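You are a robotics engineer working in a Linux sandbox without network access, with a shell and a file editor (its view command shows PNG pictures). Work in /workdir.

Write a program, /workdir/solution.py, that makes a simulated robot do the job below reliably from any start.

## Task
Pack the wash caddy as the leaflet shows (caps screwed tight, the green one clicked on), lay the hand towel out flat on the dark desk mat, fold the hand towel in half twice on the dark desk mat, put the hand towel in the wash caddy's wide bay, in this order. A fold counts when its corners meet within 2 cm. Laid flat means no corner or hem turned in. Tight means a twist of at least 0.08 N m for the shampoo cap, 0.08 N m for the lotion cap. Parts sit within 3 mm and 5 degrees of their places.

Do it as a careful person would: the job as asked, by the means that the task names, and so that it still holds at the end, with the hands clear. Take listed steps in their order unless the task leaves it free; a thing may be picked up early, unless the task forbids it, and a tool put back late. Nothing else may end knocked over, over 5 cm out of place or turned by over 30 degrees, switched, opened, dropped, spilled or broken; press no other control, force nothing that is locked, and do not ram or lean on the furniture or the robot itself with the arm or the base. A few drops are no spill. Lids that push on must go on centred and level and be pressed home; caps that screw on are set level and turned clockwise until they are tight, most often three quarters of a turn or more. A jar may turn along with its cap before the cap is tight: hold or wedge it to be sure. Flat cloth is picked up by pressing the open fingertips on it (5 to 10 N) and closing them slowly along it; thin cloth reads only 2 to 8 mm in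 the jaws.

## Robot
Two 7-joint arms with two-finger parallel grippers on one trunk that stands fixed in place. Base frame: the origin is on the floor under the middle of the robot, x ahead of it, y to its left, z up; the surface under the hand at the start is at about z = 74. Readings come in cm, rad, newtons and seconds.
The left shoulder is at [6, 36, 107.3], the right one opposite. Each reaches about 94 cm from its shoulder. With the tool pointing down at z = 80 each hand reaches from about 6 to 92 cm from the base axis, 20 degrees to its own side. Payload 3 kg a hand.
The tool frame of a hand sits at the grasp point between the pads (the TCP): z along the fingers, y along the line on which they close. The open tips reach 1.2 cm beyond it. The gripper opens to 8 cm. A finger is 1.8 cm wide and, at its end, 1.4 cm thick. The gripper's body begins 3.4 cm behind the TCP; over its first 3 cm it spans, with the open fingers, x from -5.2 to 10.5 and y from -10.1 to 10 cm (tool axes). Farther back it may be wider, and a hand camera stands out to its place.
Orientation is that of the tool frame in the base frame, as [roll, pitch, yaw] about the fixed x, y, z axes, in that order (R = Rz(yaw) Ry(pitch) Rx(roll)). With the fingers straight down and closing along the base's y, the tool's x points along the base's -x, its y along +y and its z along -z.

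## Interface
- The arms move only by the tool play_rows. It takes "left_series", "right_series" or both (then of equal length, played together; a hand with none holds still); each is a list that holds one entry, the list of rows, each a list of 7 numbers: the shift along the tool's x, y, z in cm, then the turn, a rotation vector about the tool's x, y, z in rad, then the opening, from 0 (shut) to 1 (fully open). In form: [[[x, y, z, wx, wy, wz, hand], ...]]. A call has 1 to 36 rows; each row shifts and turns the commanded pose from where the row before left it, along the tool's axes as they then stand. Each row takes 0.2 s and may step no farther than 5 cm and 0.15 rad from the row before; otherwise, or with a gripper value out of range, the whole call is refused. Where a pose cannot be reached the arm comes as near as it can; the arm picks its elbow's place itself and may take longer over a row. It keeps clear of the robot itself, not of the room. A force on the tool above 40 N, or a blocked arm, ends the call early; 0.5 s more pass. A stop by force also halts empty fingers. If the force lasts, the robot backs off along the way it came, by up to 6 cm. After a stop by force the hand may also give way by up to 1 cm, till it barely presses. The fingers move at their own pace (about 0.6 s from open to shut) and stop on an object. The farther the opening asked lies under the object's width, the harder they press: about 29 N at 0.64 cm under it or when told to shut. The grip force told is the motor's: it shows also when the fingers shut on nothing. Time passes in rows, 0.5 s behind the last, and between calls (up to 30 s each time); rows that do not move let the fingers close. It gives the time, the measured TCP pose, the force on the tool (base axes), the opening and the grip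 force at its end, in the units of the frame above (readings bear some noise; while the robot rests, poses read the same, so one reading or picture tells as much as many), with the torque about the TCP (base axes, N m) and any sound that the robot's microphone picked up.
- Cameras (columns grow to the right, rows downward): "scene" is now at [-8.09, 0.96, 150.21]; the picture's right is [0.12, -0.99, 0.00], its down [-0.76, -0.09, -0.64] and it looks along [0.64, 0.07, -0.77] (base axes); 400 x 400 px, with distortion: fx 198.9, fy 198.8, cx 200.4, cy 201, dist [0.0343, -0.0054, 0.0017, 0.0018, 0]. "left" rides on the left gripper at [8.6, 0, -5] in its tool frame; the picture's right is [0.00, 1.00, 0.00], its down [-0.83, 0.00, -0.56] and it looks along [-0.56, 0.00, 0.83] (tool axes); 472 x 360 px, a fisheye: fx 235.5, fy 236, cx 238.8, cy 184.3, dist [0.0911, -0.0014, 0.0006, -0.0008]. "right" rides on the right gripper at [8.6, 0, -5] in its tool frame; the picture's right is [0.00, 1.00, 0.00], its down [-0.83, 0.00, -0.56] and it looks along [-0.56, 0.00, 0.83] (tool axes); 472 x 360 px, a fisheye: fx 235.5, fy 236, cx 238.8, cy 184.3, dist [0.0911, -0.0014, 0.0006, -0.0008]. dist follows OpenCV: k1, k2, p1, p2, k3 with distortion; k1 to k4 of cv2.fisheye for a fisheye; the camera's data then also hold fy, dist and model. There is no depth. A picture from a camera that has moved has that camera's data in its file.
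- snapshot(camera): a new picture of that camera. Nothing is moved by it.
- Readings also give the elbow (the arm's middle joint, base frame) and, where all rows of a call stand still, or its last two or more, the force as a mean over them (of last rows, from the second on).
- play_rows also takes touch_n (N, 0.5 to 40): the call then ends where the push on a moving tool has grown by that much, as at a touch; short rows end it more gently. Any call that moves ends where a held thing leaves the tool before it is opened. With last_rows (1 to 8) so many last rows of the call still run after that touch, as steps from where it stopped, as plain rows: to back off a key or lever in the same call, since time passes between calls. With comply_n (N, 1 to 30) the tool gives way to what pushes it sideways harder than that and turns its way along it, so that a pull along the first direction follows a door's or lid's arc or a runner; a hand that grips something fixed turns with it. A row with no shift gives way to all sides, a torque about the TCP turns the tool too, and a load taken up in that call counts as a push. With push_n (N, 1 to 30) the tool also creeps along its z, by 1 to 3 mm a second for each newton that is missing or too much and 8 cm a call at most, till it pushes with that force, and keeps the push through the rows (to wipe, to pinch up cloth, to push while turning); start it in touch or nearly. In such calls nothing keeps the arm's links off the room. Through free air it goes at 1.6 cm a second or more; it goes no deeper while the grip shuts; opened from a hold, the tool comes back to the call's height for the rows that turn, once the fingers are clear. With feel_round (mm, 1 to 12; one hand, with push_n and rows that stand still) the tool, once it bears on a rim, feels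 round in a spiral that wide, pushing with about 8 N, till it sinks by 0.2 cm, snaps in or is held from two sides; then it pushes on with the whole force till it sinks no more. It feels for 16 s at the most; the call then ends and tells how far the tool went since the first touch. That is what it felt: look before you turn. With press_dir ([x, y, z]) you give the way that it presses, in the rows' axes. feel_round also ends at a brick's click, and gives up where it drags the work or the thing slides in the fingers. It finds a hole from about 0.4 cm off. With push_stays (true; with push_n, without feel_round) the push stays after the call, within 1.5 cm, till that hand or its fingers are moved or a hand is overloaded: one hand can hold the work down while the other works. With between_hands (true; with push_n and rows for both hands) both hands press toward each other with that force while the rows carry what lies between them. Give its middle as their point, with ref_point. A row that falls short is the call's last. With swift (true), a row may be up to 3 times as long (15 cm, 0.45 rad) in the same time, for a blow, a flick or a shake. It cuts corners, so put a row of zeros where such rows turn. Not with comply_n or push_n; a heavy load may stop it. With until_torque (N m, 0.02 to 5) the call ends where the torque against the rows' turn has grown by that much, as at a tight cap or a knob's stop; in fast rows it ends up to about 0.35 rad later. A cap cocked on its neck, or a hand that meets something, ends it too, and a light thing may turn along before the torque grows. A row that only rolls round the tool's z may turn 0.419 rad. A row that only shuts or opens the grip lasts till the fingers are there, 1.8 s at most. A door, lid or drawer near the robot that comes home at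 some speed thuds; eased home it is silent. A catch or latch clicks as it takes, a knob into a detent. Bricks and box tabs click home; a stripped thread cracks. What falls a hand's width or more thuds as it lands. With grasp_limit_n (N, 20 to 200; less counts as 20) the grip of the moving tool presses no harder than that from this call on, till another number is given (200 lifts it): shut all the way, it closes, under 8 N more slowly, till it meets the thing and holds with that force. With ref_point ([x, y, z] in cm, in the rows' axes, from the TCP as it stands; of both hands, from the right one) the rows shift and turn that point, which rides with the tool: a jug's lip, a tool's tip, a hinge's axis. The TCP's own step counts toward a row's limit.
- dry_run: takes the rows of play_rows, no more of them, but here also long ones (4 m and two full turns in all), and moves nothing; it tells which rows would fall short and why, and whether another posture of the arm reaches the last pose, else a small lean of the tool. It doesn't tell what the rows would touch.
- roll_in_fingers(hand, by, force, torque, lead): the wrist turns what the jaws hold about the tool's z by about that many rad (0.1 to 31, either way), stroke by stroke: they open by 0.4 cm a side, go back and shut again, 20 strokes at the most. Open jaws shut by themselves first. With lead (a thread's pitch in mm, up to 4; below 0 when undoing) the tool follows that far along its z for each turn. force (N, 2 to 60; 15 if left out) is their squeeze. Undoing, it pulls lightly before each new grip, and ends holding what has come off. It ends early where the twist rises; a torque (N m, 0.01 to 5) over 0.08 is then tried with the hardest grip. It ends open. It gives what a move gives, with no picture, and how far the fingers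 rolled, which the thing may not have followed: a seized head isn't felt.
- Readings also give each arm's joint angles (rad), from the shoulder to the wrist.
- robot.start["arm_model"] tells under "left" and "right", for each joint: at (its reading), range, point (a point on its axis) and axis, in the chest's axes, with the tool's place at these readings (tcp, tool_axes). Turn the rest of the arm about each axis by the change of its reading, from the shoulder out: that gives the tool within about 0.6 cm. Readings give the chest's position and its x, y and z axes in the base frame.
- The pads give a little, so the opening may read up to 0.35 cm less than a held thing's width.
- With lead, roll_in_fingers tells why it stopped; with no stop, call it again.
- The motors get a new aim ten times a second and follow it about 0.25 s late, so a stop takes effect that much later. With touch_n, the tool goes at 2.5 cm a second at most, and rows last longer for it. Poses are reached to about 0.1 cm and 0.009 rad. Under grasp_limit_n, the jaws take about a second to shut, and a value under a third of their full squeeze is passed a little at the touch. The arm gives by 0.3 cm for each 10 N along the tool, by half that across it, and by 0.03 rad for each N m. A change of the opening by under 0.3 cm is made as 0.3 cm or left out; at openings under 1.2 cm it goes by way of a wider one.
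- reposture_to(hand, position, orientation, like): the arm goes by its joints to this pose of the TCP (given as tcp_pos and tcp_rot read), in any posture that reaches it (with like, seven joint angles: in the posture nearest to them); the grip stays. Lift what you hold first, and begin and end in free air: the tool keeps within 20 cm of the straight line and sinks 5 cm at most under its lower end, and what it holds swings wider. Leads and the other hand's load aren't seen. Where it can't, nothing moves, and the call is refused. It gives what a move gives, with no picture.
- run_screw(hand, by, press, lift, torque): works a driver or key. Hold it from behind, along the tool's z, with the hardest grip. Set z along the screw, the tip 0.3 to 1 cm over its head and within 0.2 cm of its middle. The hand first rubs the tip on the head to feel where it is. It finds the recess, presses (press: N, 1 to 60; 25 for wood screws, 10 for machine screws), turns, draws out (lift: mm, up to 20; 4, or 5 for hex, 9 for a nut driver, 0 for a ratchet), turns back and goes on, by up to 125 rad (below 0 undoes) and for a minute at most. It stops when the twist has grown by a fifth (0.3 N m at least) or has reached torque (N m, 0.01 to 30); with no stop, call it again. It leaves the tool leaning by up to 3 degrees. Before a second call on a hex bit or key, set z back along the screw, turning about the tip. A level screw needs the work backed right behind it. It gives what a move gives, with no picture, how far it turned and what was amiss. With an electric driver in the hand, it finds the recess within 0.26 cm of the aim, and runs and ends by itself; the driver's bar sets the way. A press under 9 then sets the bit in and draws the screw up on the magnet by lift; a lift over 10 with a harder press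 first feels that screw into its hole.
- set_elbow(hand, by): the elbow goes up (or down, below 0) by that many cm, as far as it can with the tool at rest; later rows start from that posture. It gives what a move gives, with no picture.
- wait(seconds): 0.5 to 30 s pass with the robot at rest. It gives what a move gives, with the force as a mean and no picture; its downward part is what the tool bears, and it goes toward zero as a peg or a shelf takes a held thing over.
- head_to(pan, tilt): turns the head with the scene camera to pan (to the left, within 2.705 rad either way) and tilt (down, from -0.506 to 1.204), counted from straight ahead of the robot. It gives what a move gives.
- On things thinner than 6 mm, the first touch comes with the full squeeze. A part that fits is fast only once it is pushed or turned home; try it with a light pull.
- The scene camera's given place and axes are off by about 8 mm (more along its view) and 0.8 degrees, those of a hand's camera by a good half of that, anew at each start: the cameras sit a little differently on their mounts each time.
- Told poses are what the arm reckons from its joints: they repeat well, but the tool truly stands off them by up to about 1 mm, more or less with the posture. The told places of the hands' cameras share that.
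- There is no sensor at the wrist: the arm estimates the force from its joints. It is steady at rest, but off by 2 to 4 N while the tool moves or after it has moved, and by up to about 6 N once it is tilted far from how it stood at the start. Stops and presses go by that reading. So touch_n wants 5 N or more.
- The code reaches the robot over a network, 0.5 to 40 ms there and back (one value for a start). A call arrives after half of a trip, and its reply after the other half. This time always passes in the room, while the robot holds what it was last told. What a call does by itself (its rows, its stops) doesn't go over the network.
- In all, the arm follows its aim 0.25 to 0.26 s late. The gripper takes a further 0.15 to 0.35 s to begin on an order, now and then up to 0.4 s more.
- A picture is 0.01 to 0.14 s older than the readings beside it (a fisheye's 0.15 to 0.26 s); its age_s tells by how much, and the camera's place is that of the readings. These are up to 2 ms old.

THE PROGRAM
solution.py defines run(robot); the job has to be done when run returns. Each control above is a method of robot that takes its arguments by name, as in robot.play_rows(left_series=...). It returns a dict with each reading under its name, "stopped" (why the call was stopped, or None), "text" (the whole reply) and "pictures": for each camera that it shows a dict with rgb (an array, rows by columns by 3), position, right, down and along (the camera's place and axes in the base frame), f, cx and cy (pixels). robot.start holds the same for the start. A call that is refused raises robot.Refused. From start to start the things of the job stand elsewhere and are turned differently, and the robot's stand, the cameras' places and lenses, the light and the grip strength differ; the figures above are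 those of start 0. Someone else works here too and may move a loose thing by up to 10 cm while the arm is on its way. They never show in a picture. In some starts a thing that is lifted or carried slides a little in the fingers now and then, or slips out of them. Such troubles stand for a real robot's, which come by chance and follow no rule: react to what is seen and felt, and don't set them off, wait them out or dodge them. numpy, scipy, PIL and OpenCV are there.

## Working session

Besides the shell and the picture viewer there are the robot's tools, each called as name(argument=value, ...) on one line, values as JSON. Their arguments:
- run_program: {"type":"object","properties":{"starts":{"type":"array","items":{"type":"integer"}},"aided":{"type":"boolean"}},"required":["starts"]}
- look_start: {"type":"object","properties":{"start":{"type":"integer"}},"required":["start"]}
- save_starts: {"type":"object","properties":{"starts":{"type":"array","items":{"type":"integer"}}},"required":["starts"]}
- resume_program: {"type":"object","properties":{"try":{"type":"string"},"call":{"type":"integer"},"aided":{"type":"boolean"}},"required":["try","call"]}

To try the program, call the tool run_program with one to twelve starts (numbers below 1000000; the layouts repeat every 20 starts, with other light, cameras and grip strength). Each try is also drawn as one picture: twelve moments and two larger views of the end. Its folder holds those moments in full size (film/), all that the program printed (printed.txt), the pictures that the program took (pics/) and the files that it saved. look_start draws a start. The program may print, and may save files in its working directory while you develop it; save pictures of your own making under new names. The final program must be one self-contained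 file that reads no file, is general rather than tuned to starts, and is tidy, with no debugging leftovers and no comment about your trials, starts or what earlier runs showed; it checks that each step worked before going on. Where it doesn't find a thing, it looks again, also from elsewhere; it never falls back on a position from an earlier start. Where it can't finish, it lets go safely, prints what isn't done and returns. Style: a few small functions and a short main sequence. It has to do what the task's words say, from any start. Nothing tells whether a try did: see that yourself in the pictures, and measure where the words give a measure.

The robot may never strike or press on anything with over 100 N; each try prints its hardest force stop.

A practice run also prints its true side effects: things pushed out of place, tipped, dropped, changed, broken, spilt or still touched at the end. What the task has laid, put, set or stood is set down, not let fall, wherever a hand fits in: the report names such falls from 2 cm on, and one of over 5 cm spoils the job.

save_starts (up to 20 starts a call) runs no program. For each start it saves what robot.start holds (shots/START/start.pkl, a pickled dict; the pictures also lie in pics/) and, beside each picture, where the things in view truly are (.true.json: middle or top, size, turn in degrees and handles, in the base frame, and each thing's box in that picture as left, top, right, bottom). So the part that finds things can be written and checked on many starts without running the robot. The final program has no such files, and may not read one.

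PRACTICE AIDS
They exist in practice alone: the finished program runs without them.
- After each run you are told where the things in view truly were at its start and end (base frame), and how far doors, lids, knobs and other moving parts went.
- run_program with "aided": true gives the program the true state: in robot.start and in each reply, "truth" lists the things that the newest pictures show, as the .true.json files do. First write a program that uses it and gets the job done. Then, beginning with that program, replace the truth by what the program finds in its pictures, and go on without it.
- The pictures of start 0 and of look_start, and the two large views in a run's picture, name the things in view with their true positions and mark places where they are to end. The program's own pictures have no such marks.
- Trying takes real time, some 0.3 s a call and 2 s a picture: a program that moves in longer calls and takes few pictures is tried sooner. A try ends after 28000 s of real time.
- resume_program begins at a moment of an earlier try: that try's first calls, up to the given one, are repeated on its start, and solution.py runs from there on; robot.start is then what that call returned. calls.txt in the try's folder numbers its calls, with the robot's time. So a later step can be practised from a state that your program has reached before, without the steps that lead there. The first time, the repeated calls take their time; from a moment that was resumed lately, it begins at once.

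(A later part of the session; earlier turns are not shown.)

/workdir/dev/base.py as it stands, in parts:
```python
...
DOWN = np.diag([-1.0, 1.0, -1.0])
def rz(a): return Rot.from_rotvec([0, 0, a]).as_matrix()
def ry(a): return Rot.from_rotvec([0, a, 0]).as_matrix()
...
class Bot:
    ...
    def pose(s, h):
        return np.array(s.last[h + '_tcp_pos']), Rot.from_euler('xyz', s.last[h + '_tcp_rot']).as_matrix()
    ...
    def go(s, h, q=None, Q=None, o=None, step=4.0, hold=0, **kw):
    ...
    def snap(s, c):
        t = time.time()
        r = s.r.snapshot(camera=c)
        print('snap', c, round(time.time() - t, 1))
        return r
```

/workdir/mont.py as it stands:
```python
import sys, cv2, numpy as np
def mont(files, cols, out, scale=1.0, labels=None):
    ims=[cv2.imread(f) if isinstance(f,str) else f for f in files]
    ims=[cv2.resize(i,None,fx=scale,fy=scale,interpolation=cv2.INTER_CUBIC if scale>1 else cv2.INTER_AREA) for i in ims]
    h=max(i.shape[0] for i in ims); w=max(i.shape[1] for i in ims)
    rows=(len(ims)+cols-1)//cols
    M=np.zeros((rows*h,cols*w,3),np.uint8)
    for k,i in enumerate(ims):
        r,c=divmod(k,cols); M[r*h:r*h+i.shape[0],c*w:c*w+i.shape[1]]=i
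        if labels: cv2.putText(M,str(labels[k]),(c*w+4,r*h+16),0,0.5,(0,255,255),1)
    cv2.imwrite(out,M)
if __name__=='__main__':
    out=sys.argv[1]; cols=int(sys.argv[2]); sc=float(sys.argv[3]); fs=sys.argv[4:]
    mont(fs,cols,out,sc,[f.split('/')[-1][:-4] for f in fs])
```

run_program(starts=[0])

```text
start 0: the program ran to its end; ended at 28 s after 29 calls; force stops 0; side effects: none; picture: runs/002_start0/film.png
truly, at the start (base frame, cm): shampoo bottle middle [45.0, -27.8, 79.4], turned -90.0 degrees; lotion bottle middle [62.0, -27.8, 79.4], turned -90.0 degrees; mist bottle middle [53.5, -27.8, 80.2], turned -90.0 degrees; shampoo cap middle [53.5, -34.5, 75.4], turned -90.0 degrees; lotion cap middle [45.0, -34.5, 75.4], turned -90.0 degrees; mist cap middle [62.0, -34.5, 76.2], turned -90.0 degrees; hand towel middle [54.9, 31.5, 76.6], its own corners [[47.3, 41.1, 74.3], [59.6, 38.6, 74.3], [69.5, 27.6, 74.6], [53.3, 38.6, 76.8]], 23% lying open; dark desk mat top [58.5, 9.0, 74.0], turned -90.0 degrees; wash caddy's wide bay top [53.5, -2.4, 74.6], turned -90.0 degrees; wash caddy middle [53.5, -7.0, 76.3], turned -90.0 degrees; wash caddy leaflet middle [81.2, -4.0, 87.3], turned -86.0 degrees; bottle tray middle [53.5, -31.0, 74.6], turned -90.0 degrees
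truly, at the end (base frame, cm): shampoo bottle middle [45.0, -27.8, 79.4], turned -90.0 degrees; lotion bottle middle [62.0, -27.8, 79.4], turned -90.0 degrees; mist bottle middle [53.5, -27.8, 80.2], turned -90.0 degrees; shampoo cap middle [53.5, -34.5, 75.4], turned -90.0 degrees; lotion cap middle [45.0, -34.5, 75.4], turned -90.0 degrees; mist cap middle [62.0, -34.5, 76.2], turned -90.0 degrees; hand towel middle [54.9, 31.5, 76.6], its own corners [[47.3, 41.1, 74.3], [59.6, 38.6, 74.3], [69.5, 27.6, 74.6], [53.3, 38.6, 76.8]], 23% lying open; dark desk mat top [58.5, 9.0, 74.0], turned -90.0 degrees; wash caddy's wide bay top [53.5, -2.4, 74.6], turned -90.0 degrees; bottle tray middle [53.5, -31.0, 74.6], turned -90.0 degrees; wash caddy middle [53.5, -7.0, 76.3], turned -90.0 degrees
truly, parts that move: socket bar switch turns from -6 (shut) to 6 (open) degrees: -6 at the start, -6 to -6 on the way, -6 at the end
rr=0.011 F=[1.0, 0.2, -0.6] gap=0.0 grip=22.2 stop=None pics=[] real=1.5
go right t=20.7 p=[ 30.16 -29.98  92.02] err=[-7.84 15.02  0.02] rerr=0.011 F=[1.0, 0.4, -0.4] gap=0.0 grip=23.4 stop=None pics=[] real=1.2
go right t=21.4 p=[ 30.16 -29.98  92.02] err=[-7.84 15.02 14.02] rerr=0.011 F=[0.9, 0.3, -0.6] gap=0.0 grip=22.7 stop=None pics=[] real=1.4
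go right t=22.1 p=[ 30.16 -29.98  92.02] err=[-7.84 15.02 19.02] rerr=0.011 F=[1.1, 0.6, -0.6] gap=0.0 grip=23.3 stop=None pics=[] real=1.4
t: 23.6
left_tcp_pos: [53.42, 28.99, 107.85]
left_tcp_rot: [3.142, 0.0, -3.142]
left_ft_force: [-0.8, -2.0, 2.5]
left_mean force: [-0.75, -1.98, 2.54]
left_moment: [0.14, 0.17, 0.16]
left_finger_gap: 8.01
left_grip_force: 0.1
left_joint angles: [0.047, -0.208, 0.096, 2.283, 0.023, 1.066, 0.129]
left_elbow: [7.51, 35.09, 139.9]
right_tcp_pos: [30.16, -29.98, 92.02]
right_tcp_rot: [-3.14, -0.009, -3.136]
right_ft_force: [0.9, 0.3, -0.5]
right_mean force: [0.98, 0.4, -0.51]
right_moment: [0.07, 0.13, 0.01]
right_finger_gap: 0.0
right_grip_force: 22.4
right_joint angles: [-0.75, -1.723, 1.342, 3.033, 1.353, 1.752, -0.649]
right_elbow: [-11.6, -8.59, 104.4]
chest position: [-0.0, 0.02, 107.32]
chest axes: [[1.0, 0.0, 0.0], [0.0, 1.0, 0.0], [0.0, 0.0, 1.0]]
head pan, tilt: [0.115, 0.874]
go right t=24.8 p=[ 30.16 -29.98  92.02] err=[-7.84 15.02 14.02] rerr=0.011 F=[1.1, 0.3, -0.5] gap=7.99 grip=0.1 stop=None pics=[] real=2.6
go right t=25.5 p=[ 30.16 -29.98  92.02] err=[-7.84 15.02 19.02] rerr=0.011 F=[0.9, 0.3, -0.6] gap=7.99 grip=0.1 stop=None pics=[] real=1.2
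t: 27.0
left_tcp_pos: [53.42, 28.99, 107.85]
left_tcp_rot: [3.142, 0.0, -3.142]
left_ft_force: [-0.7, -1.9, 2.6]
left_mean force: [-0.74, -1.96, 2.56]
left_moment: [0.13, 0.16, 0.16]
left_finger_gap: 8.01
left_grip_force: 0.1
left_joint angles: [0.047, -0.208, 0.096, 2.283, 0.023, 1.066, 0.129]
left_elbow: [7.51, 35.09, 139.9]
right_tcp_pos: [30.16, -29.98, 92.02]
right_tcp_rot: [-3.14, -0.009, -3.136]
right_ft_force: [1.0, 0.3, -0.6]
right_mean force: [0.98, 0.33, -0.54]
right_moment: [0.06, 0.15, 0.01]
right_finger_gap: 7.99
right_grip_force: 0.0
right_joint angles: [-0.75, -1.723, 1.342, 3.033, 1.353, 1.752, -0.649]
right_elbow: [-11.6, -8.59, 104.4]
chest position: [-0.0, 0.02, 107.32]
chest axes: [[1.0, 0.0, 0.0], [0.0, 1.0, 0.0], [0.0, 0.0, 1.0]]
head pan, tilt: [0.115, 0.874]
go right t=27.7 p=[ 30.16 -29.98  92.02] err=[-7.84 15.02  2.02] rerr=0.011 F=[0.8, 0.3, -0.6] gap=7.99 grip=0.0 stop=None pics=[] real=1.3
```

```bash
cd /workdir; R=runs/002_start0; ls $R $R/pics; cat $R/calls.txt | cut -c1-200; grep -E "^go|^snap|dict_keys" $R/printed.txt | cut -c1-260; grep -v -E "^go|^snap|^left|^right|^chest|^head" $R/printed.txt | head -20
```

```text
runs/002_start0:
calls.txt
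film
film.png
pics
printed.txt
solution.py

runs/002_start0/pics:
000_left.json
000_left.png
000_right.json
000_right.png
000_scene.json
000_scene.png
002_right.json
002_right.png
004_right.json
004_right.png
007_right.json
007_right.png
009_right.json
009_right.png
011_right.json
011_right.png
013_right.json
013_right.png
016_right.json
016_right.png
019_right.json
019_right.png
023_right.json
023_right.png
1 2.3 s play_rows
2 2.3 s snapshot
3 4.5 s play_rows
4 4.5 s snapshot
5 6.6 s play_rows
6 6.6 s snapshot
7 8.1 s play_rows
8 8.1 s snapshot
9 9.6 s play_rows
10 9.6 s snapshot
11 11.5 s play_rows
12 11.5 s snapshot
13 12.7 s play_rows
14 12.7 s snapshot
15 14.6 s play_rows
16 15.9 s play_rows
17 15.9 s snapshot
18 18.4 s play_rows
19 19.1 s play_rows
20 19.1 s snapshot
21 20.0 s play_rows
22 20.7 s play_rows
23 21.4 s play_rows
24 22.1 s play_rows
25 23.6 s wait
26 24.8 s play_rows
27 25.5 s play_rows
28 27.0 s wait
29 27.7 s play_rows
go right t=2.3 p=[ 52.08  -4.1  100.  ] err=[ 0.08 -0.1   0.  ] rerr=0.005 F=[0.6, 0.7, 1.6] gap=8.01 grip=0.0 stop=None pics=[] real=3.0
dict_keys(['stopped', 'text', 't', 'left_tcp_pos', 'left_tcp_rot', 'left_ft_force', 'left_moment', 'left_finger_gap', 'left_grip_force', 'left_joint angles', 'left_elbow', 'right_tcp_pos', 'right_tcp_rot', 'right_ft_force', 'right_moment', 'right_finger_gap', 
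snap right 1.8
dict_keys(['stopped', 'text', 'taken', 'pictures'])
go right t=4.5 p=[ 65.9  -11.91  94.14] err=[-0.1   0.09  0.14] rerr=0.003 F=[0.9, 1.6, 0.0] gap=8.01 grip=0.1 stop=None pics=[] real=3.5
snap right 1.6
go right t=6.6 p=[66.09  3.84 93.83] err=[ 0.09 -0.16 -0.17] rerr=0.003 F=[2.6, 0.7, 1.2] gap=8.01 grip=0.1 stop=None pics=[] real=3.9
snap right 2.2
go right t=8.1 p=[ 63.93 -11.98  86.05] err=[-0.07  0.02  0.05] rerr=0.005 F=[-0.2, 1.8, 0.8] gap=8.01 grip=0.0 stop=None pics=[] real=3.1
snap right 1.6
go right t=9.6 p=[64.03  3.98 85.97] err=[ 0.03 -0.02 -0.03] rerr=0.006 F=[0.3, 1.0, 0.0] gap=8.01 grip=0.1 stop=None pics=[] real=2.7
snap right 1.6
go right t=11.5 p=[ 50.04 -15.95  94.97] err=[ 0.04  0.05 -0.03] rerr=0.010 F=[1.4, 1.1, -0.6] gap=8.01 grip=0.1 stop=None pics=[] real=3.5
snap right 1.6
go right t=12.7 p=[ 43.87 -16.07  86.09] err=[-0.13 -0.07  0.09] rerr=0.008 F=[1.0, 0.0, 1.1] gap=8.01 grip=0.0 stop=None pics=[] real=2.1
snap right 2.1
go right t=14.6 p=[ 44.09 -15.98  95.  ] err=[0.09 0.02 0.  ] rerr=0.006 F=[0.5, 0.2, 0.7] gap=8.01 grip=0.0 stop=None pics=[] real=2.9
go right t=15.9 p=[ 41.9  -29.93  92.  ] err=[-0.1   0.07  0.  ] rerr=0.008 F=[-1.1, 1.1, -0.5] gap=8.01 grip=0.0 stop=None pics=[] real=2.1
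snap right 1.4
go right t=18.4 p=[ 30.47 -30.07  92.01] err=[ 0.47 -0.07  0.01] rerr=0.006 F=[2.0, 0.7, -0.5] gap=0.0 grip=22.6 stop=None pics=[] real=4.4
go right t=19.1 p=[ 30.47 -30.04  92.03] err=[-5.53 -0.04 10.03] rerr=0.600 F=[1.7, 0.3, -1.0] gap=0.0 grip=22.4 stop=None pics=[] real=1.7
snap right 1.5
go right t=20.0 p=[ 30.15 -29.98  92.02] err=[0.15 0.02 0.02] rerr=0.011 F=[1.0, 0.2, -0.6] gap=0.0 grip=22.2 stop=None pics=[] real=1.5
go right t=20.7 p=[ 30.16 -29.98  92.02] err=[-7.84 15.02  0.02] rerr=0.011 F=[1.0, 0.4, -0.4] gap=0.0 grip=23.4 stop=None pics=[] real=1.2
go right t=21.4 p=[ 30.16 -29.98  92.02] err=[-7.84 15.02 14.02] rerr=0.011 F=[0.9, 0.3, -0.6] gap=0.0 grip=22.7 stop=None pics=[] real=1.4
go right t=22.1 p=[ 30.16 -29.98  92.02] err=[-7.84 15.02 19.02] rerr=0.011 F=[1.1, 0.6, -0.6] gap=0.0 grip=23.3 stop=None pics=[] real=1.4
go right t=24.8 p=[ 30.16 -29.98  92.02] err=[-7.84 15.02 14.02] rerr=0.011 F=[1.1, 0.3, -0.5] gap=7.99 grip=0.1 stop=None pics=[] real=2.6
go right t=25.5 p=[ 30.16 -29.98  92.02] err=[-7.84 15.02 19.02] rerr=0.011 F=[0.9, 0.3, -0.6] gap=7.99 grip=0.1 stop=None pics=[] real=1.2
go right t=27.7 p=[ 30.16 -29.98  92.02] err=[-7.84 15.02  2.02] rerr=0.011 F=[0.8, 0.3, -0.6] gap=7.99 grip=0.0 stop=None pics=[] real=1.3
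t: 2.3
dict_keys(['stopped', 'text', 't', 'left_tcp_pos', 'left_tcp_rot', 'left_ft_force', 'left_moment', 'left_finger_gap', 'left_grip_force', 'left_joint angles', 'left_elbow', 'right_tcp_pos', 'right_tcp_rot', 'right_ft_force', 'right_moment', 'right_finger_gap', 'right_grip_force', 'right_joint angles', 'right_elbow', "right joints allow a turn about the tool's z of", 'chest position', 'chest axes', 'head pan, tilt', 'pictures'])
taken
dict_keys(['stopped', 'text', 'taken', 'pictures'])
t: 23.6
t: 27.0
```

```bash
cd /workdir; R=runs/002_start0/pics; python3 -c "
from mont import *
ims=[cv2.rotate(cv2.imread('$R/%03d_right.png'%i),cv2.ROTATE_180) for i in (4,7,9,11)]
mont(ims,2,'v/a.png',2)
ims=[cv2.rotate(cv2.imread('$R/%03d_right.png'%i),cv2.ROTATE_180) for i in (13,16,19,23)]
mont(ims,2,'v/b.png',1.5)
"
```

```text
(no output)
```

View /workdir/v/a.png

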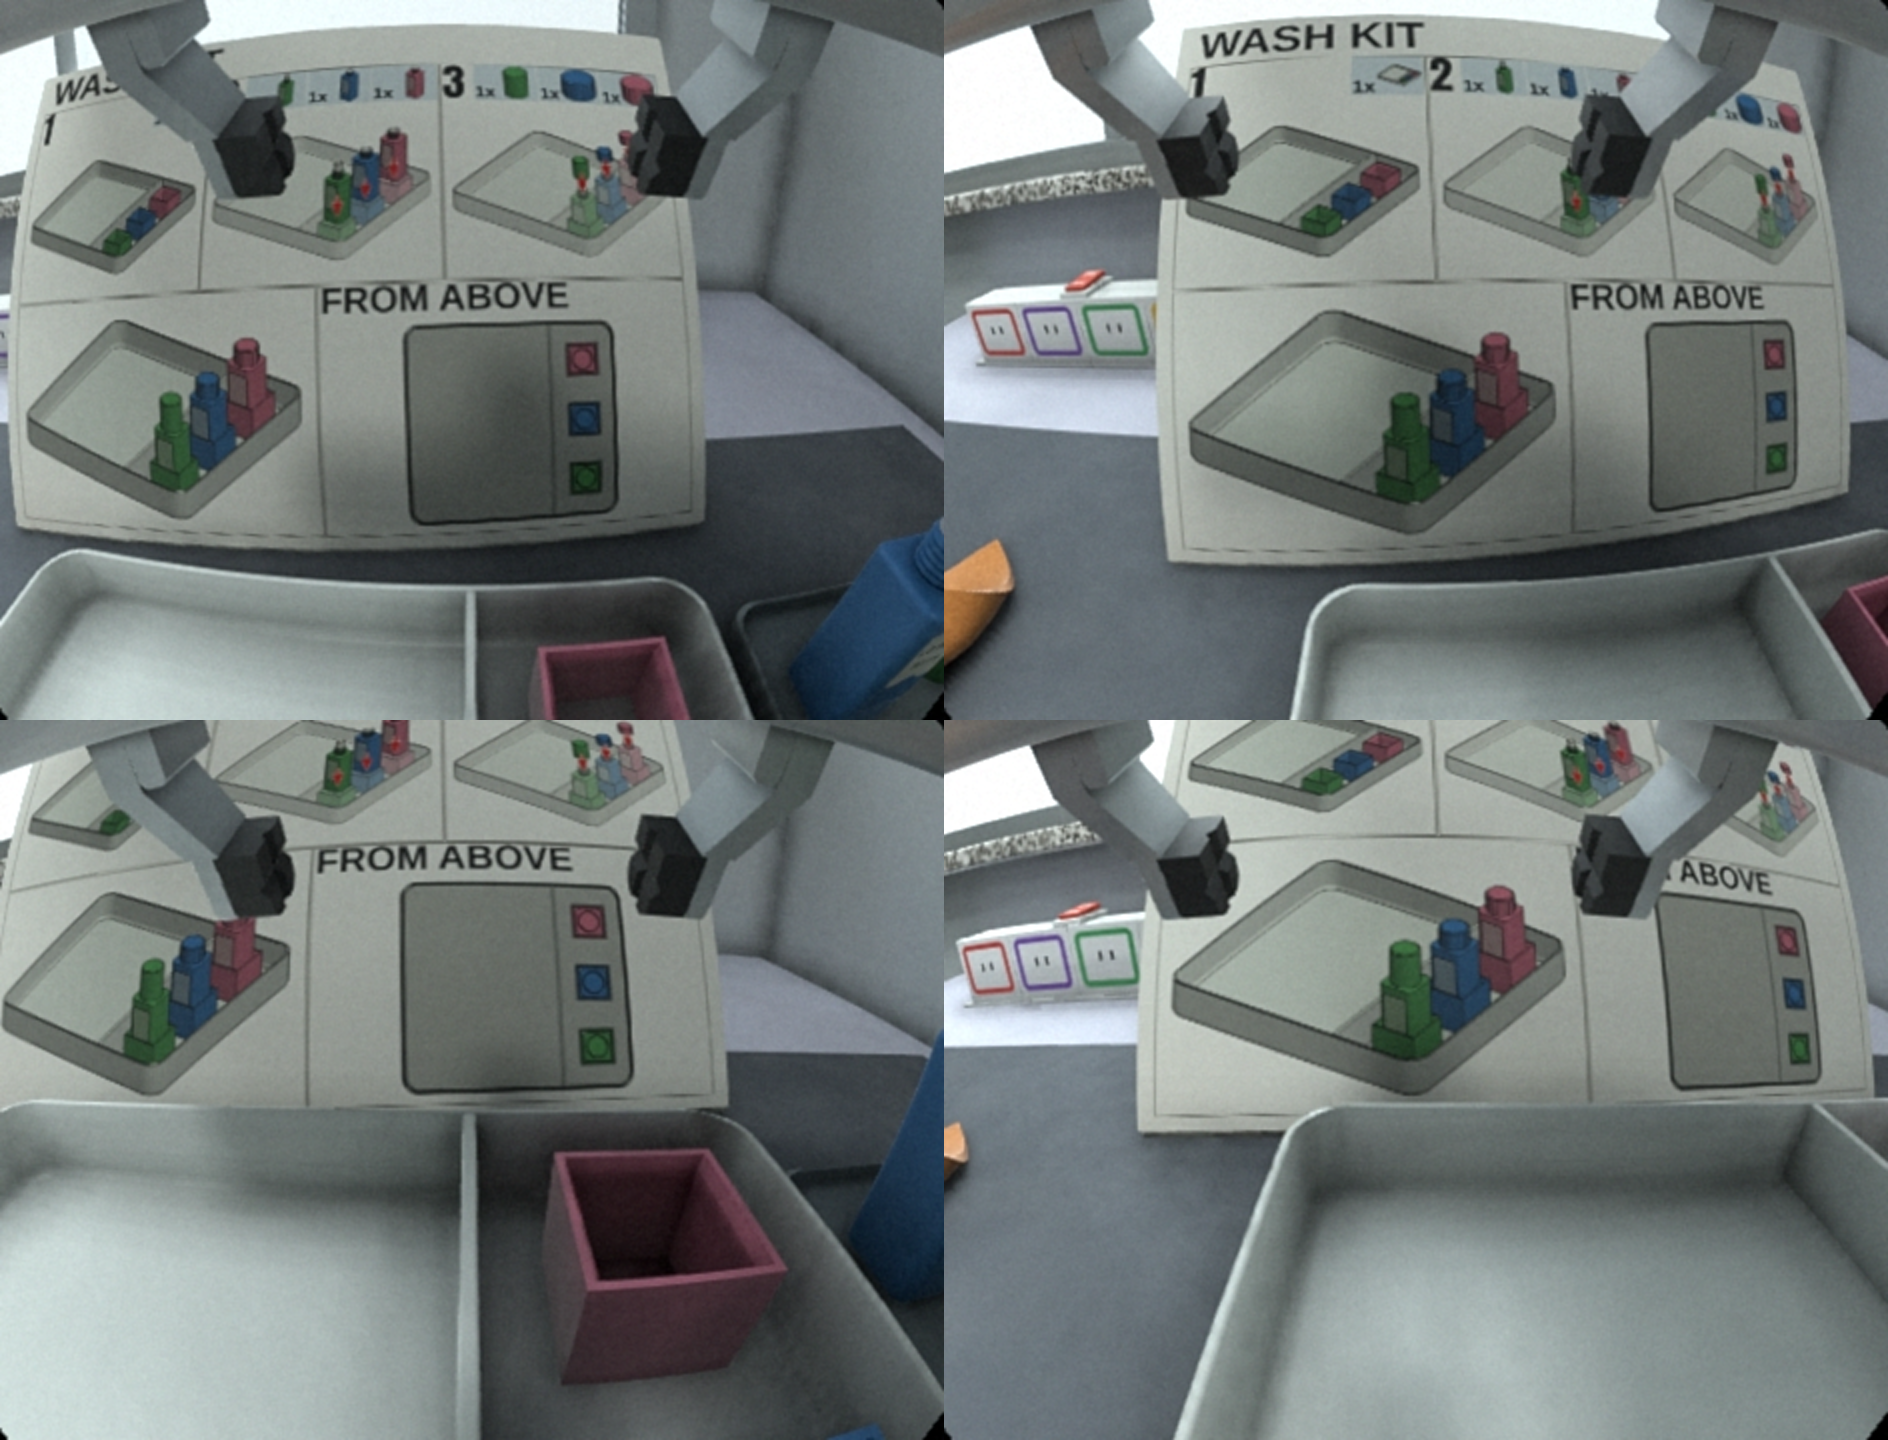

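View /workdir/v/b.png

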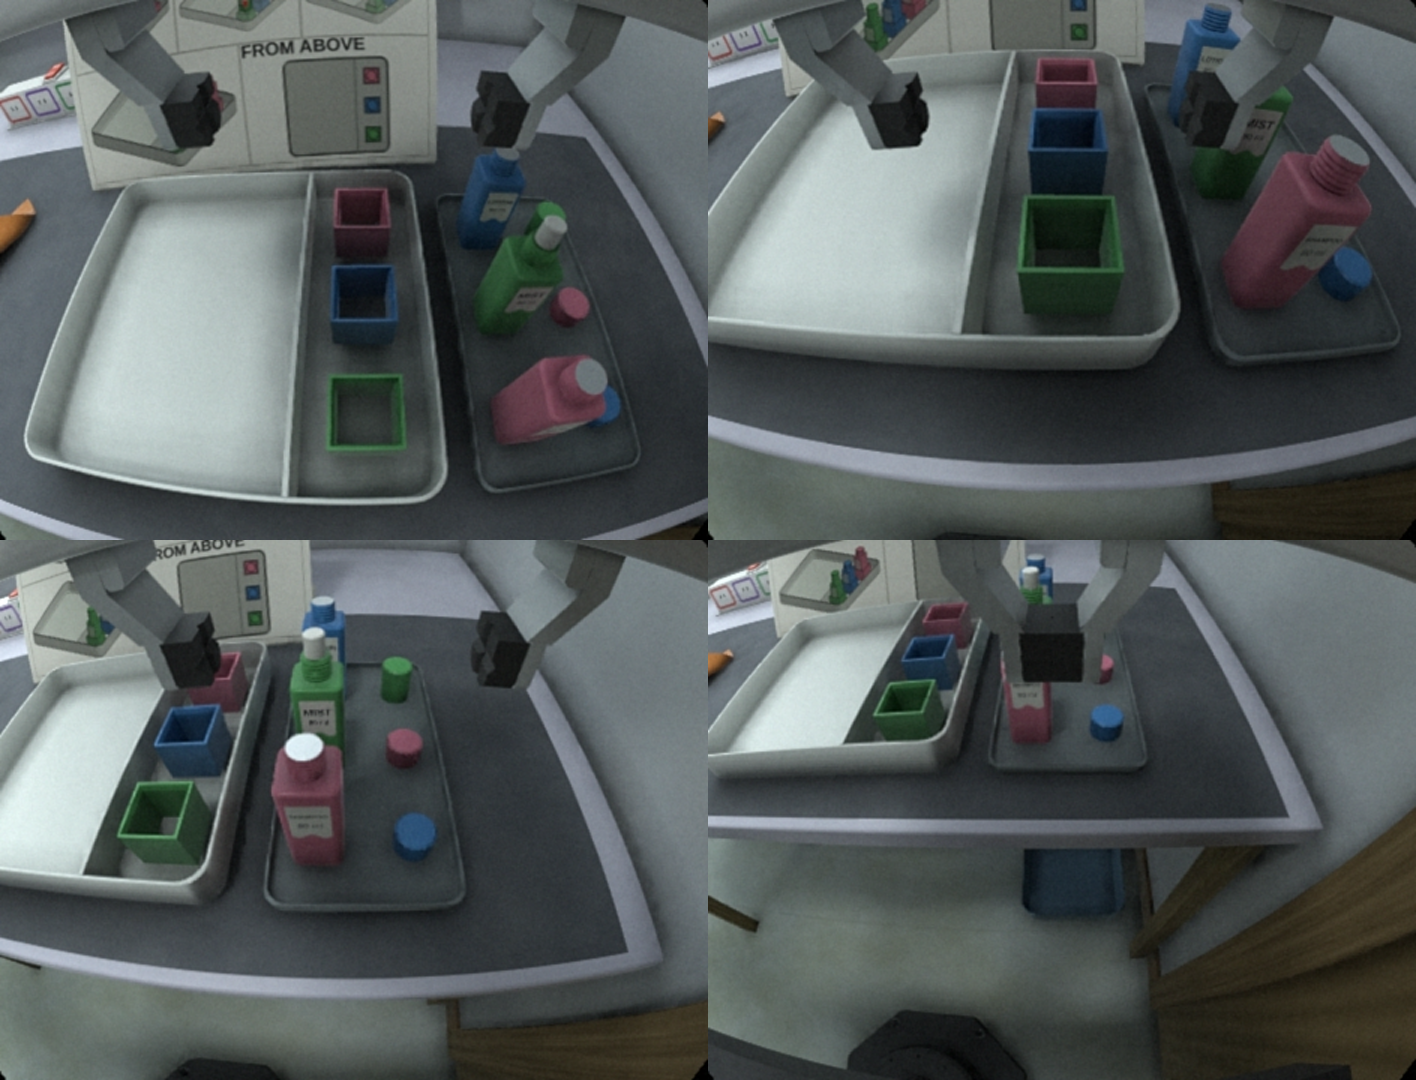

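```bash
cd /workdir
cat > dev/e2.py <<'E'
import json
def truth(r):
    return {t['name']: t for t in r.get('truth', [])}
def towel(r):
    t = truth(r).get('hand towel'); print('TOWEL', t); return t
def geo(b, T):
    c = np.array(T['wash caddy']['centre']); c[2] = 0
    h = 'right'
    # positioning
    p = c + [0, -12, 95]
    b.go(h, p, DOWN); b.go(h, p, DOWN); b.go(h, p, DOWN); b.go(h, p, DOWN, hold=3)
    for k in range(2):
        b.last = b.r.play_rows(right_series=[[[0, 0, 0, 0, 0, 0, 1]]]); print(b.pose(h)[0], b.last['right_tcp_rot'])
    for k in range(8):
        b.last = b.r.play_rows(right_series=[[[0.05, 0, 0, 0, 0, 0, 1]]]); print(b.pose(h)[0], b.last['right_tcp_rot'])
    for k in range(8):
        b.last = b.r.play_rows(right_series=[[[0, 0.05, 0, 0, 0, 0, 1]]]); print(b.pose(h)[0], b.last['right_tcp_rot'])
    print(b.last['text'])
    for d, yaw, tilt in [((0, -12, 95), 0, 0), ((0,-20,97),0,0.6), ((-6, -21, 90), 0, 0.2), ((2, -21, 91), 0, 0.2), ((2, -21, 91), 1.0, 0.2),((0, -21, 91), 1.57, 0.0), ((0,-10,91),1.57,0),((0,-10,91),0,0.3),((0,-10,91),-1.2,0.2),((0,-22,91),-1.5,0.0)]:
        b.go(h, c + d, rz(yaw) @ ry(tilt) @ DOWN); b.snap(h); print(b.last['right_joint angles'], b.last['right_elbow'])
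    b.go(h, c + [-3, 2, 91], DOWN); b.go(h, c + [-3, 2, 78], DOWN, o=0.5);b.go(h, c + [-3, 2, 73], DOWN, touch_n=6, step=0.3)
    print(b.r.wait(seconds=1)['text'])
    b.go(h, c + [-3, 2, 91], DOWN)
def cloth(b, T):
    A = np.array(T['hand towel']['own_corners'][0]); m = np.array(T['hand towel']['centre'])
    h = 'left'
    b.go(h, [m[0] - 5, m[1], 92], ry(0.3) @ DOWN); b.snap(h)
    d = m - A; d[2] = 0; d /= np.linalg.norm(d)
    g = A + d * 2.0; g[2] = 80
    Q = rz(np.arctan2(d[1], d[0])) @ DOWN
    b.go(h, g, Q, o=0.5); b.snap(h)
    g[2] = 74
    b.go(h, g, Q, touch_n=6, step=0.5); b.snap(h)
    p, R = b.pose(h)
    b.last = b.r.play_rows(left_series=[[[0, 0, 0, 0, 0, 0, o] for o in [0.5, .5, .5] + list(np.linspace(0.5, 0, 8)) + [0, 0]]], push_n=7); b.open[h] = 0
    print(b.last['text']); towel(b.snap(h))
    g[2] = 85; b.go(h, g, Q, step=2); towel(b.snap(h))
    b.go(h, [m[0] - 5, m[1], 125], DOWN, step=2); towel(b.snap('scene')); b.snap(h)
    b.go('right', [m[0] - 5, m[1] - 35, 100], rz(np.pi / 2) @ ry(-0.9) @ DOWN); towel(b.snap('right'))
    print(b.r.wait(seconds=2)['text']); towel(b.snap('right'))
    for a in (0.8, 1.6):
        b.go(h, None, rz(a) @ DOWN, hold=4); towel(b.snap('right')); b.snap('scene')
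    b.go('right', [m[0] - 5, m[1] - 55, 105], DOWN)
    b.go(h, [m[0], m[1] + 20, 120], DOWN, step=2); towel(b.snap('scene'))
    b.go(h, [m[0], m[1] - 20, 80], DOWN, step=2); towel(b.snap('scene'))
    b.go(h, o=0.5, hold=3); b.go(h, [m[0], m[1] - 20, 90], DOWN); b.go(h, [m[0] + 3, m[1], 110], ry(0.4) @ DOWN, o=1); towel(b.snap(h))
def run(robot):
    b = Bot(robot); T = truth(robot.start)
    print(time.time())
    if abs(robot.start['left_tcp_pos'][0] - 53.43) < 0.1: geo(b, T)
    else: cloth(b, T)
    print(time.time())
E
cat dev/base.py dev/e2.py > solution.py
```

```text
(no output)
```

run_program(starts=[0,8], aided=true)

```text
start 0: the program ran to its end; ended at 42 s after 47 calls; force stops 0; side effects: none; picture: runs/003_start0/film.png
truly, at the start (base frame, cm): shampoo bottle middle [45.0, -27.8, 79.4], turned -90.0 degrees; lotion bottle middle [62.0, -27.8, 79.4], turned -90.0 degrees; mist bottle middle [53.5, -27.8, 80.2], turned -90.0 degrees; shampoo cap middle [53.5, -34.5, 75.4], turned -90.0 degrees; lotion cap middle [45.0, -34.5, 75.4], turned -90.0 degrees; mist cap middle [62.0, -34.5, 76.2], turned -90.0 degrees; hand towel middle [54.9, 31.5, 76.6], its own corners [[47.3, 41.1, 74.3], [59.6, 38.6, 74.3], [69.5, 27.6, 74.6], [53.3, 38.6, 76.8]], 23% lying open; dark desk mat top [58.5, 9.0, 74.0], turned -90.0 degrees; wash caddy's wide bay top [53.5, -2.4, 74.6], turned -90.0 degrees; wash caddy middle [53.5, -7.0, 76.3], turned -90.0 degrees; wash caddy leaflet middle [81.2, -4.0, 87.3], turned -86.0 degrees; bottle tray middle [53.5, -31.0, 74.6], turned -90.0 degrees
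truly, at the end (base frame, cm): shampoo bottle middle [45.0, -27.8, 79.4], turned -90.0 degrees; lotion bottle middle [62.0, -27.8, 79.4], turned -90.0 degrees; mist bottle middle [53.5, -27.8, 80.2], turned -90.0 degrees; shampoo cap middle [53.5, -34.5, 75.4], turned -90.0 degrees; lotion cap middle [45.0, -34.5, 75.4], turned -90.0 degrees; mist cap middle [62.0, -34.5, 76.2], turned -90.0 degrees; hand towel middle [54.9, 31.5, 76.6], its own corners [[47.3, 41.1, 74.3], [59.6, 38.6, 74.3], [69.5, 27.6, 74.6], [53.3, 38.6, 76.8]], 23% lying open; dark desk mat top [58.5, 9.0, 74.0], turned -90.0 degrees; wash caddy's wide bay top [53.5, -2.4, 74.6], turned -90.0 degrees; wash caddy middle [53.5, -7.0, 76.3], turned -90.0 degrees; bottle tray middle [53.5, -31.0, 74.6], turned -90.0 degrees; wash caddy leaflet middle [81.2, -4.0, 87.3], turned -86.0 degrees
5
snap right 2.2
[0.042, 0.07, 0.124, 2.452, -0.016, 0.623, -1.391] [16.31, -34.5, 138.29]
go right t=26.4 p=[ 53.55 -16.94  90.89] err=[ 0.05  0.06 -0.11] rerr=0.006 F=[0.2, 0.1, 0.2] gap=8.01 grip=0.1 stop=None pics=[] real=1.9
snap right 2.1
[0.168, 0.152, 0.211, 2.347, -0.058, 0.653, -1.145] [18.3, -32.18, 137.3]
go right t=29.3 p=[ 53.49 -17.07  91.06] err=[-0.01 -0.07  0.06] rerr=0.005 F=[2.2, -0.9, -0.5] gap=8.01 grip=0.0 stop=None pics=[] real=6.4
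snap right 2.2
[0.267, 0.26, 0.082, 2.129, 0.099, 1.035, 0.288] [21.31, -31.11, 135.72]
go right t=31.6 p=[ 53.48 -17.06  90.96] err=[-0.02 -0.06 -0.04] rerr=0.004 F=[-0.3, -0.3, -0.9] gap=8.01 grip=0.1 stop=None pics=[] real=3.7
snap right 1.7
[0.33, 0.15, 0.01, 2.34, 0.321, 0.682, 1.29] [18.2, -31.71, 137.29]
go right t=32.7 p=[ 53.52 -28.96  91.03] err=[0.02 0.04 0.03] rerr=0.003 F=[0.7, 0.4, -0.5] gap=8.01 grip=0.0 stop=None pics=[] real=2.3
snap right 1.7
[0.281, 0.066, -0.133, 2.461, 0.012, 0.613, 1.639] [16.09, -34.19, 138.32]
go right t=35.4 p=[50.43 -4.97 90.97] err=[-0.07  0.03 -0.03] rerr=0.008 F=[1.1, 0.2, 0.3] gap=8.01 grip=0.0 stop=None pics=[] real=4.4
go right t=36.7 p=[50.54 -4.92 78.04] err=[0.04 0.08 0.04] rerr=0.002 F=[0.5, 0.8, -0.5] gap=4.0 grip=0.0 stop=None pics=[] real=3.7
go right t=39.2 p=[50.61 -4.94 75.81] err=[0.11 0.06 2.81] rerr=0.002 F=[0.2, -0.3, 0.3] gap=4.0 grip=0.2 stop=stopped in row 10 (right hand): the force on the tool changed by as much as was asked; the commanded pose now lies on the row's line, as far along as the tool got pics=[] real=4.9
t: 40.7
left_tcp_pos: [53.44, 28.99, 107.85]
left_tcp_rot: [3.142, 0.0, -3.142]
left_ft_force: [-0.8, -1.7, 2.3]
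left_mean force: [-0.81, -1.65, 2.31]
left_moment: [0.13, 0.03, 0.13]
left_finger_gap: 8.01
left_grip_force: 0.1
left_joint angles: [0.047, -0.208, 0.096, 2.283, 0.023, 1.066, 0.129]
left_elbow: [7.51, 35.1, 139.91]
right_tcp_pos: [50.61, -4.94, 75.81]
right_tcp_rot: [-3.141, 0.0, -3.14]
right_ft_force: [0.1, -0.3, 0.4]
right_mean force: [0.2, -0.26, 0.46]
right_moment: [0.12, 0.0, 0.23]
right_finger_gap: 4.0
right_grip_force: 0.1
right_joint angles: [0.49, 0.576, 0.099, 2.201, -0.15, 0.37, 0.712]
right_elbow: [26.9, -23.91, 129.29]
chest position: [-0.0, 0.02, 107.32]
chest axes: [[1.0, 0.0, 0.0], [0.0, 1.0, 0.0], [0.0, 0.0, 1.0]]
head pan, tilt: [0.115, 0.874]
go right t=42.1 p=[50.37 -5.15 90.98] err=[-0.13 -0.15 -0.02] rerr=0.004 F=[0.7, -0.2, -1.0] gap=4.0 grip=0.1 stop=None pics=[] real=3.4
1798309109.8768892

start 8: the program ran to its end; ended at 46 s after 32 calls; force stops 0; side effects: none; picture: runs/003_start8/film.png
truly, at the start (base frame, cm): shampoo bottle middle [45.0, -37.8, 79.4], turned -90.0 degrees; lotion bottle middle [62.0, -37.8, 79.4], turned -90.0 degrees; mist bottle middle [53.5, -37.8, 80.2], turned -90.0 degrees; shampoo cap middle [53.5, -44.5, 75.4], turned -90.0 degrees; lotion cap middle [45.0, -44.5, 75.4], turned -90.0 degrees; mist cap middle [62.0, -44.5, 76.2], turned -90.0 degrees; hand towel middle [54.9, 21.5, 76.6], its own corners [[47.3, 31.1, 74.3], [59.6, 28.6, 74.3], [69.5, 17.6, 74.6], [53.3, 28.6, 76.8]], 23% lying open; dark desk mat top [58.5, -1.0, 74.0], turned -90.0 degrees; wash caddy's wide bay top [53.5, -12.4, 74.6], turned -90.0 degrees; wash caddy middle [53.5, -17.0, 76.3], turned -90.0 degrees; bottle tray middle [53.5, -41.0, 74.6], turned -90.0 degrees; wash caddy leaflet middle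 [80.3, -16.0, 87.3], turned -88.0 degrees; socket bar switch middle [93.9, 24.8, 82.1], turned to -6.0 degrees (shut -6.0, open 6.0)
truly, at the end (base frame, cm): shampoo bottle middle [45.0, -37.8, 79.4], turned -90.0 degrees; lotion bottle middle [62.0, -37.8, 79.4], turned -90.0 degrees; mist bottle middle [53.5, -37.8, 80.2], turned -90.0 degrees; shampoo cap middle [53.5, -44.5, 75.4], turned -90.0 degrees; lotion cap middle [45.0, -44.5, 75.4], turned -90.0 degrees; mist cap middle [62.0, -44.5, 76.2], turned -90.0 degrees; hand towel middle [57.5, 19.6, 75.3], its own corners [[52.6, -1.6, 74.3], [47.9, 20.9, 74.3], [64.2, 41.5, 74.3], [51.6, 32.5, 76.3]], 41% lying open; dark desk mat top [58.5, -1.0, 74.0], turned -90.0 degrees; wash caddy's wide bay top [53.5, -12.4, 74.6], turned -90.0 degrees; bottle tray middle [53.5, -41.0, 74.6], turned -90.0 degrees; wash caddy middle [53.5, -17.0, 76.3], turned -90.0 degrees; wash caddy leaflet middle [80.3, -16.0, 87.3], turned -88.0 degrees
truly, parts that move: socket bar switch turns from -6 (shut) to 6 (open) degrees: -6 at the start, -6 to -6 on the way, -6 at the end
TOWEL {'name': 'hand towel', 'centre': [52.4, 23.4, 103.1], 'corners': [[55.2, 29.8, 85.0], [45.5, 23.0, 89.3], [52.4, 15.8, 87.8], [58.3, 20.1, 84.4]], 'top_z': 126.1, 'own_corners': [[48.5, 20.1, 123.7], [47.1, 28.2, 102.3], [57.5, 27.4, 80.1], [45.5, 23.0, 89.3]], 'lies_open': 0.12}
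snap scene 1.0
go left t=28.6 p=[ 49.77  21.41 124.93] err=[-0.02  0.02 -0.02] rerr=0.004 F=[0.2, 0.6, 0.2] gap=0.47 grip=35.8 stop=None pics=[] real=14.7
snap right 1.9
TOWEL {'name': 'hand towel', 'centre': [50.4, 24.9, 103.0], 'corners': [[56.8, 26.9, 84.4], [45.1, 29.4, 89.5], [46.0, 19.1, 89.3], [55.9, 19.6, 87.8]], 'top_z': 126.0, 'own_corners': [[49.9, 19.4, 123.7], [43.4, 23.8, 102.1], [51.3, 31.8, 80.1], [46.0, 19.1, 89.3]], 'lies_open': 0.12}
snap scene 0.8
go right t=31.7 p=[ 49.93 -33.5  105.02] err=[0.03 0.   0.02] rerr=0.004 F=[0.4, -0.3, -0.6] gap=7.99 grip=0.1 stop=None pics=[] real=18.2
go left t=34.6 p=[ 54.8   41.55 119.99] err=[-0.1   0.05 -0.01] rerr=0.013 F=[-0.8, -0.5, 1.1] gap=0.47 grip=35.9 stop=None pics=[] real=18.3
snap scene 1.9
TOWEL {'name': 'hand towel', 'centre': [57.9, 42.0, 97.9], 'corners': [[54.4, 49.4, 84.8], [52.4, 38.5, 81.8], [57.9, 35.9, 78.9], [64.8, 43.2, 79.8]], 'top_z': 121.1, 'own_corners': [[53.1, 41.6, 118.7], [57.8, 49.6, 97.7], [64.0, 40.2, 74.8], [54.4, 49.4, 84.8]], 'lies_open': 0.11}
go left t=40.9 p=[54.54  1.26 80.26] err=[-0.36 -0.24  0.26] rerr=0.010 F=[-1.7, 1.3, 1.8] gap=0.47 grip=35.6 stop=None pics=[] real=39.0
snap scene 1.9
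TOWEL {'name': 'hand towel', 'centre': [57.5, 19.6, 75.7], 'corners': [[64.2, 41.5, 74.3], [52.9, 1.3, 79.0], [57.9, 0.6, 79.2], [66.1, 39.6, 75.2]], 'top_z': 81.3, 'own_corners': [[52.9, 1.3, 79.0], [47.9, 20.8, 74.3], [64.2, 41.5, 74.3], [51.6, 32.4, 76.3]], 'lies_open': 0.39}
go left t=42.7 p=[54.55  1.28 80.15] err=[ 0.01  0.02 -0.11] rerr=0.000 F=[-1.1, 0.3, 1.4] gap=3.96 grip=0.0 stop=None pics=[] real=8.4
go left t=43.8 p=[54.91  1.49 90.02] err=[ 0.01 -0.01  0.02] rerr=0.004 F=[-0.9, 1.1, 0.8] gap=3.96 grip=0.0 stop=None pics=[] real=2.4
go left t=45.9 p=[ 57.92  21.43 110.11] err=[ 0.02 -0.07  0.11] rerr=0.010 F=[-1.3, 0.1, 1.1] gap=7.96 grip=0.0 stop=None pics=[] real=3.6
snap left 1.8
TOWEL {'name': 'hand towel', 'centre': [57.5, 19.6, 75.3], 'corners': [[64.2, 41.5, 74.3], [52.6, -1.6, 74.3], [56.3, -2.0, 75.0], [66.1, 39.6, 75.1]], 'top_z': 78.3, 'own_corners': [[52.6, -1.6, 74.3], [47.9, 20.9, 74.3], [64.2, 41.5, 74.3], [51.6, 32.5, 76.3]], 'lies_open': 0.41}
1798309289.1387374
```

```bash
cd /workdir; head -62 runs/003_start0/printed.txt | grep -v -E "^left|^chest|^head" | cut -c1-170 | head -42; grep -E "^go|^1798|TOWEL|finger_gap|mean|left_tcp_pos" runs/003_start8/printed.txt | head -24 | sed -E "s/'corners'.*'top_z'/top/; s/stop=None pics=\[\]//" | cut -c1-220; ls runs/003_start8/pics | grep png | tr '\n' ' '
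```

```text
1798309012.3302908
go right t=1.3 p=[ 53.44 -18.98  95.03] err=[-0.06  0.02  0.03] rerr=0.002 F=[0.6, 1.1, 0.2] gap=8.01 grip=0.0 stop=None pics=[] real=2.4
go right t=2.0 p=[ 53.57 -18.97  95.04] err=[0.07 0.03 0.04] rerr=0.001 F=[0.8, 1.8, -0.3] gap=8.01 grip=0.0 stop=None pics=[] real=1.1
go right t=2.7 p=[ 53.48 -19.1   94.92] err=[-0.02 -0.1  -0.08] rerr=0.001 F=[1.0, 1.2, 0.7] gap=8.01 grip=0.0 stop=None pics=[] real=1.0
go right t=4.0 p=[ 53.48 -19.02  95.03] err=[-0.02 -0.02  0.03] rerr=0.001 F=[1.8, 0.3, 0.3] gap=8.01 grip=0.0 stop=None pics=[] real=1.9
[ 53.48 -19.02  95.03] [3.141, 0.0, -3.141]
[ 53.48 -19.02  95.03] [3.141, 0.0, -3.141]
[ 53.48 -19.02  95.03] [3.141, 0.0, -3.141]
[ 53.37 -19.01  95.01] [3.141, 0.0, -3.141]
[ 53.37 -19.01  95.01] [3.141, 0.0, -3.141]
[ 53.32 -18.95  95.01] [3.141, 0.0, -3.141]
[ 53.2  -18.98  95.  ] [3.141, 0.0, -3.141]
[ 53.21 -18.98  95.01] [3.141, 0.0, -3.141]
[ 53.1  -19.    95.02] [3.141, -0.002, -3.141]
[ 53.11 -19.    95.03] [3.141, 0.0, -3.141]
[ 53.09 -18.9   95.02] [3.141, 0.0, -3.141]
[ 53.09 -18.9   95.01] [3.141, -0.002, -3.141]
[ 53.08 -18.8   95.01] [3.141, 0.0, -3.141]
[ 53.08 -18.8   95.  ] [3.141, -0.002, -3.141]
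[ 53.08 -18.7   94.99] [3.141, 0.0, -3.141]
[ 53.08 -18.7   94.99] [3.141, -0.002, -3.141]
[ 53.06 -18.62  95.02] [3.141, 0.0, -3.141]
[ 53.06 -18.62  95.01] [3.141, -0.002, -3.141]
t: 16.7
right_tcp_pos: [53.06, -18.62, 95.01]
right_tcp_rot: [3.141, -0.002, -3.141]
right_ft_force: [-0.4, -0.2, -0.7]
right_moment: [0.11, -0.16, -0.07]
right_finger_gap: 8.01
right_grip_force: 0.1
right_joint angles: [0.262, 0.038, 0.093, 2.365, -0.005, 0.74, 0.358]
right_elbow: [14.89, -32.79, 138.59]
right joints allow a turn about the tool's z of: [1.571, -4.014]
go right t=17.4 p=[ 53.57 -18.94  95.03] err=[0.07 0.06 0.03] rerr=0.002 F=[2.0, 0.6, 0.3] gap=8.01 grip=0.1 stop=None pics=[] real=2.0
snap right 1.7
[0.257, 0.047, 0.087, 2.353, -0.005, 0.744, 0.347] [15.2, -32.81, 138.51]
go right t=19.0 p=[ 53.37 -26.99  96.99] err=[-0.13  0.01 -0.01] rerr=0.005 F=[1.7, -1.1, -0.8] gap=8.01 grip=0.1 stop=None pics=[] real=2.9
snap right 1.6
[0.14, 0.281, 0.012, 1.93, 0.082, 1.522, 0.129] [22.5, -33.59, 135.41]
go right t=20.3 p=[ 47.56 -28.02  89.97] err=[ 0.06 -0.02 -0.03] rerr=0.002 F=[1.3, -1.0, -1.0] gap=8.01 grip=0.0 stop=None pics=[] real=2.6
snap right 1.7
[0.159, 0.021, 0.021, 2.51, 0.052, 0.808, 0.14] [14.8, -34.42, 138.71]
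1798309014.3961062
go left t=1.1 p=[49.87 21.5  92.12] err=[-0.03  0.    0.12] rerr=0.006 F=[-0.3, -0.1, 2.0] gap=7.99 grip=0.0  real=1.9
go left t=3.2 p=[48.52 29.56 79.9 ] err=[-0.02  0.03 -0.1 ] rerr=0.004 F=[-0.7, -0.4, 1.5] gap=4.0 grip=0.1  real=3.0
go left t=5.9 p=[48.57 29.64 75.52] err=[0.03 0.11 1.52] rerr=0.009 F=[0.3, -0.2, 3.3] gap=4.0 grip=0.1 stop=stopped in row 11 (left hand): the force on the tool changed by as much as was asked; the commanded pose now li
left_tcp_pos: [48.5, 29.5, 75.52]
left_mean force: [-0.5, -0.49, 6.94]
left_finger_gap: 0.5
right_mean force: [0.33, -0.26, 0.09]
right_finger_gap: 7.99
TOWEL {'name': 'hand towel', 'centre': [54.9, 21.6, 76.6], top: 80.7, 'own_corners': [[47.6, 30.8, 74.3], [59.6, 28.6, 74.3], [69.5, 17.6, 74.6], [53.3, 28.6, 76.8]], 'lies_open': 0.22}
go left t=12.9 p=[48.56 29.62 84.88] err=[ 0.02  0.09 -0.12] rerr=0.007 F=[0.1, -0.9, -0.1] gap=0.47 grip=36.3  real=10.8
TOWEL {'name': 'hand towel', 'centre': [54.8, 21.5, 77.1], top: 86.1, 'own_corners': [[47.6, 30.9, 83.7], [60.8, 28.4, 74.3], [69.4, 16.8, 75.7], [51.2, 24.0, 80.4]], 'lies_open': 0.26}
go left t=17.9 p=[ 49.79  21.42 124.97] err=[-0.11 -0.08 -0.03] rerr=0.007 F=[-0.1, 0.2, 0.4] gap=0.47 grip=35.7  real=31.8
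TOWEL {'name': 'hand towel', 'centre': [52.6, 21.1, 103.2], top: 126.2, 'own_corners': [[48.1, 21.5, 123.7], [52.3, 28.1, 102.4], [58.1, 21.4, 80.0], [47.6, 25.3, 89.4]], 'lies_open': 0.11}
go right t=21.0 p=[ 49.88 -13.48 100.03] err=[-0.02  0.02  0.03] rerr=0.003 F=[-0.9, -1.0, -1.9] gap=7.99 grip=0.0  real=20.2
TOWEL {'name': 'hand towel', 'centre': [53.0, 21.0, 103.2], top: 126.2, 'own_corners': [[48.0, 21.5, 123.7], [52.5, 28.2, 102.4], [59.8, 20.8, 80.2], [47.3, 25.5, 89.4]], 'lies_open': 0.12}
left_tcp_pos: [49.76, 21.41, 124.94]
left_mean force: [-0.8, 0.48, 0.36]
left_finger_gap: 0.47
right_mean force: [-0.74, -0.75, -2.12]
right_finger_gap: 7.99
TOWEL {'name': 'hand towel', 'centre': [53.0, 21.0, 103.1], top: 126.2, 'own_corners': [[48.0, 21.5, 123.7], [52.6, 28.2, 102.4], [59.7, 20.7, 80.2], [47.8, 25.5, 89.3]], 'lies_open': 0.12}
go left t=26.0 p=[ 49.79  21.39 124.95] err=[0.04 0.   0.  ] rerr=0.003 F=[0.0, 1.4, 1.6] gap=0.47 grip=36.3  real=14.6
TOWEL {'name': 'hand towel', 'centre': [52.4, 23.4, 103.1], top: 126.1, 'own_corners': [[48.5, 20.1, 123.7], [47.1, 28.2, 102.3], [57.5, 27.4, 80.1], [45.5, 23.0, 89.3]], 'lies_open': 0.12}
000_left.png 000_right.png 000_scene.png 002_left.png 004_left.png 007_left.png 010_left.png 012_left.png 015_scene.png 016_left.png 018_right.png 021_right.png 023_right.png 024_scene.png 026_right.png 027_scene.png 031_scene.png 034_scene.png 038_left.png 
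```

```bash
cd /workdir; R=runs/003_start8/pics; python3 -c "
from mont import *
fs=['002_left','004_left','007_left','010_left','012_left','016_left','018_right','023_right','026_right','038_left']
ims=[cv2.rotate(cv2.imread('$R/%s.png'%i),cv2.ROTATE_180) for i in fs]+['$R/015_scene.png','$R/027_scene.png']
mont(ims,4,'v/a.png',1,fs+['s','s'])
"
```

```text
(no output)
```

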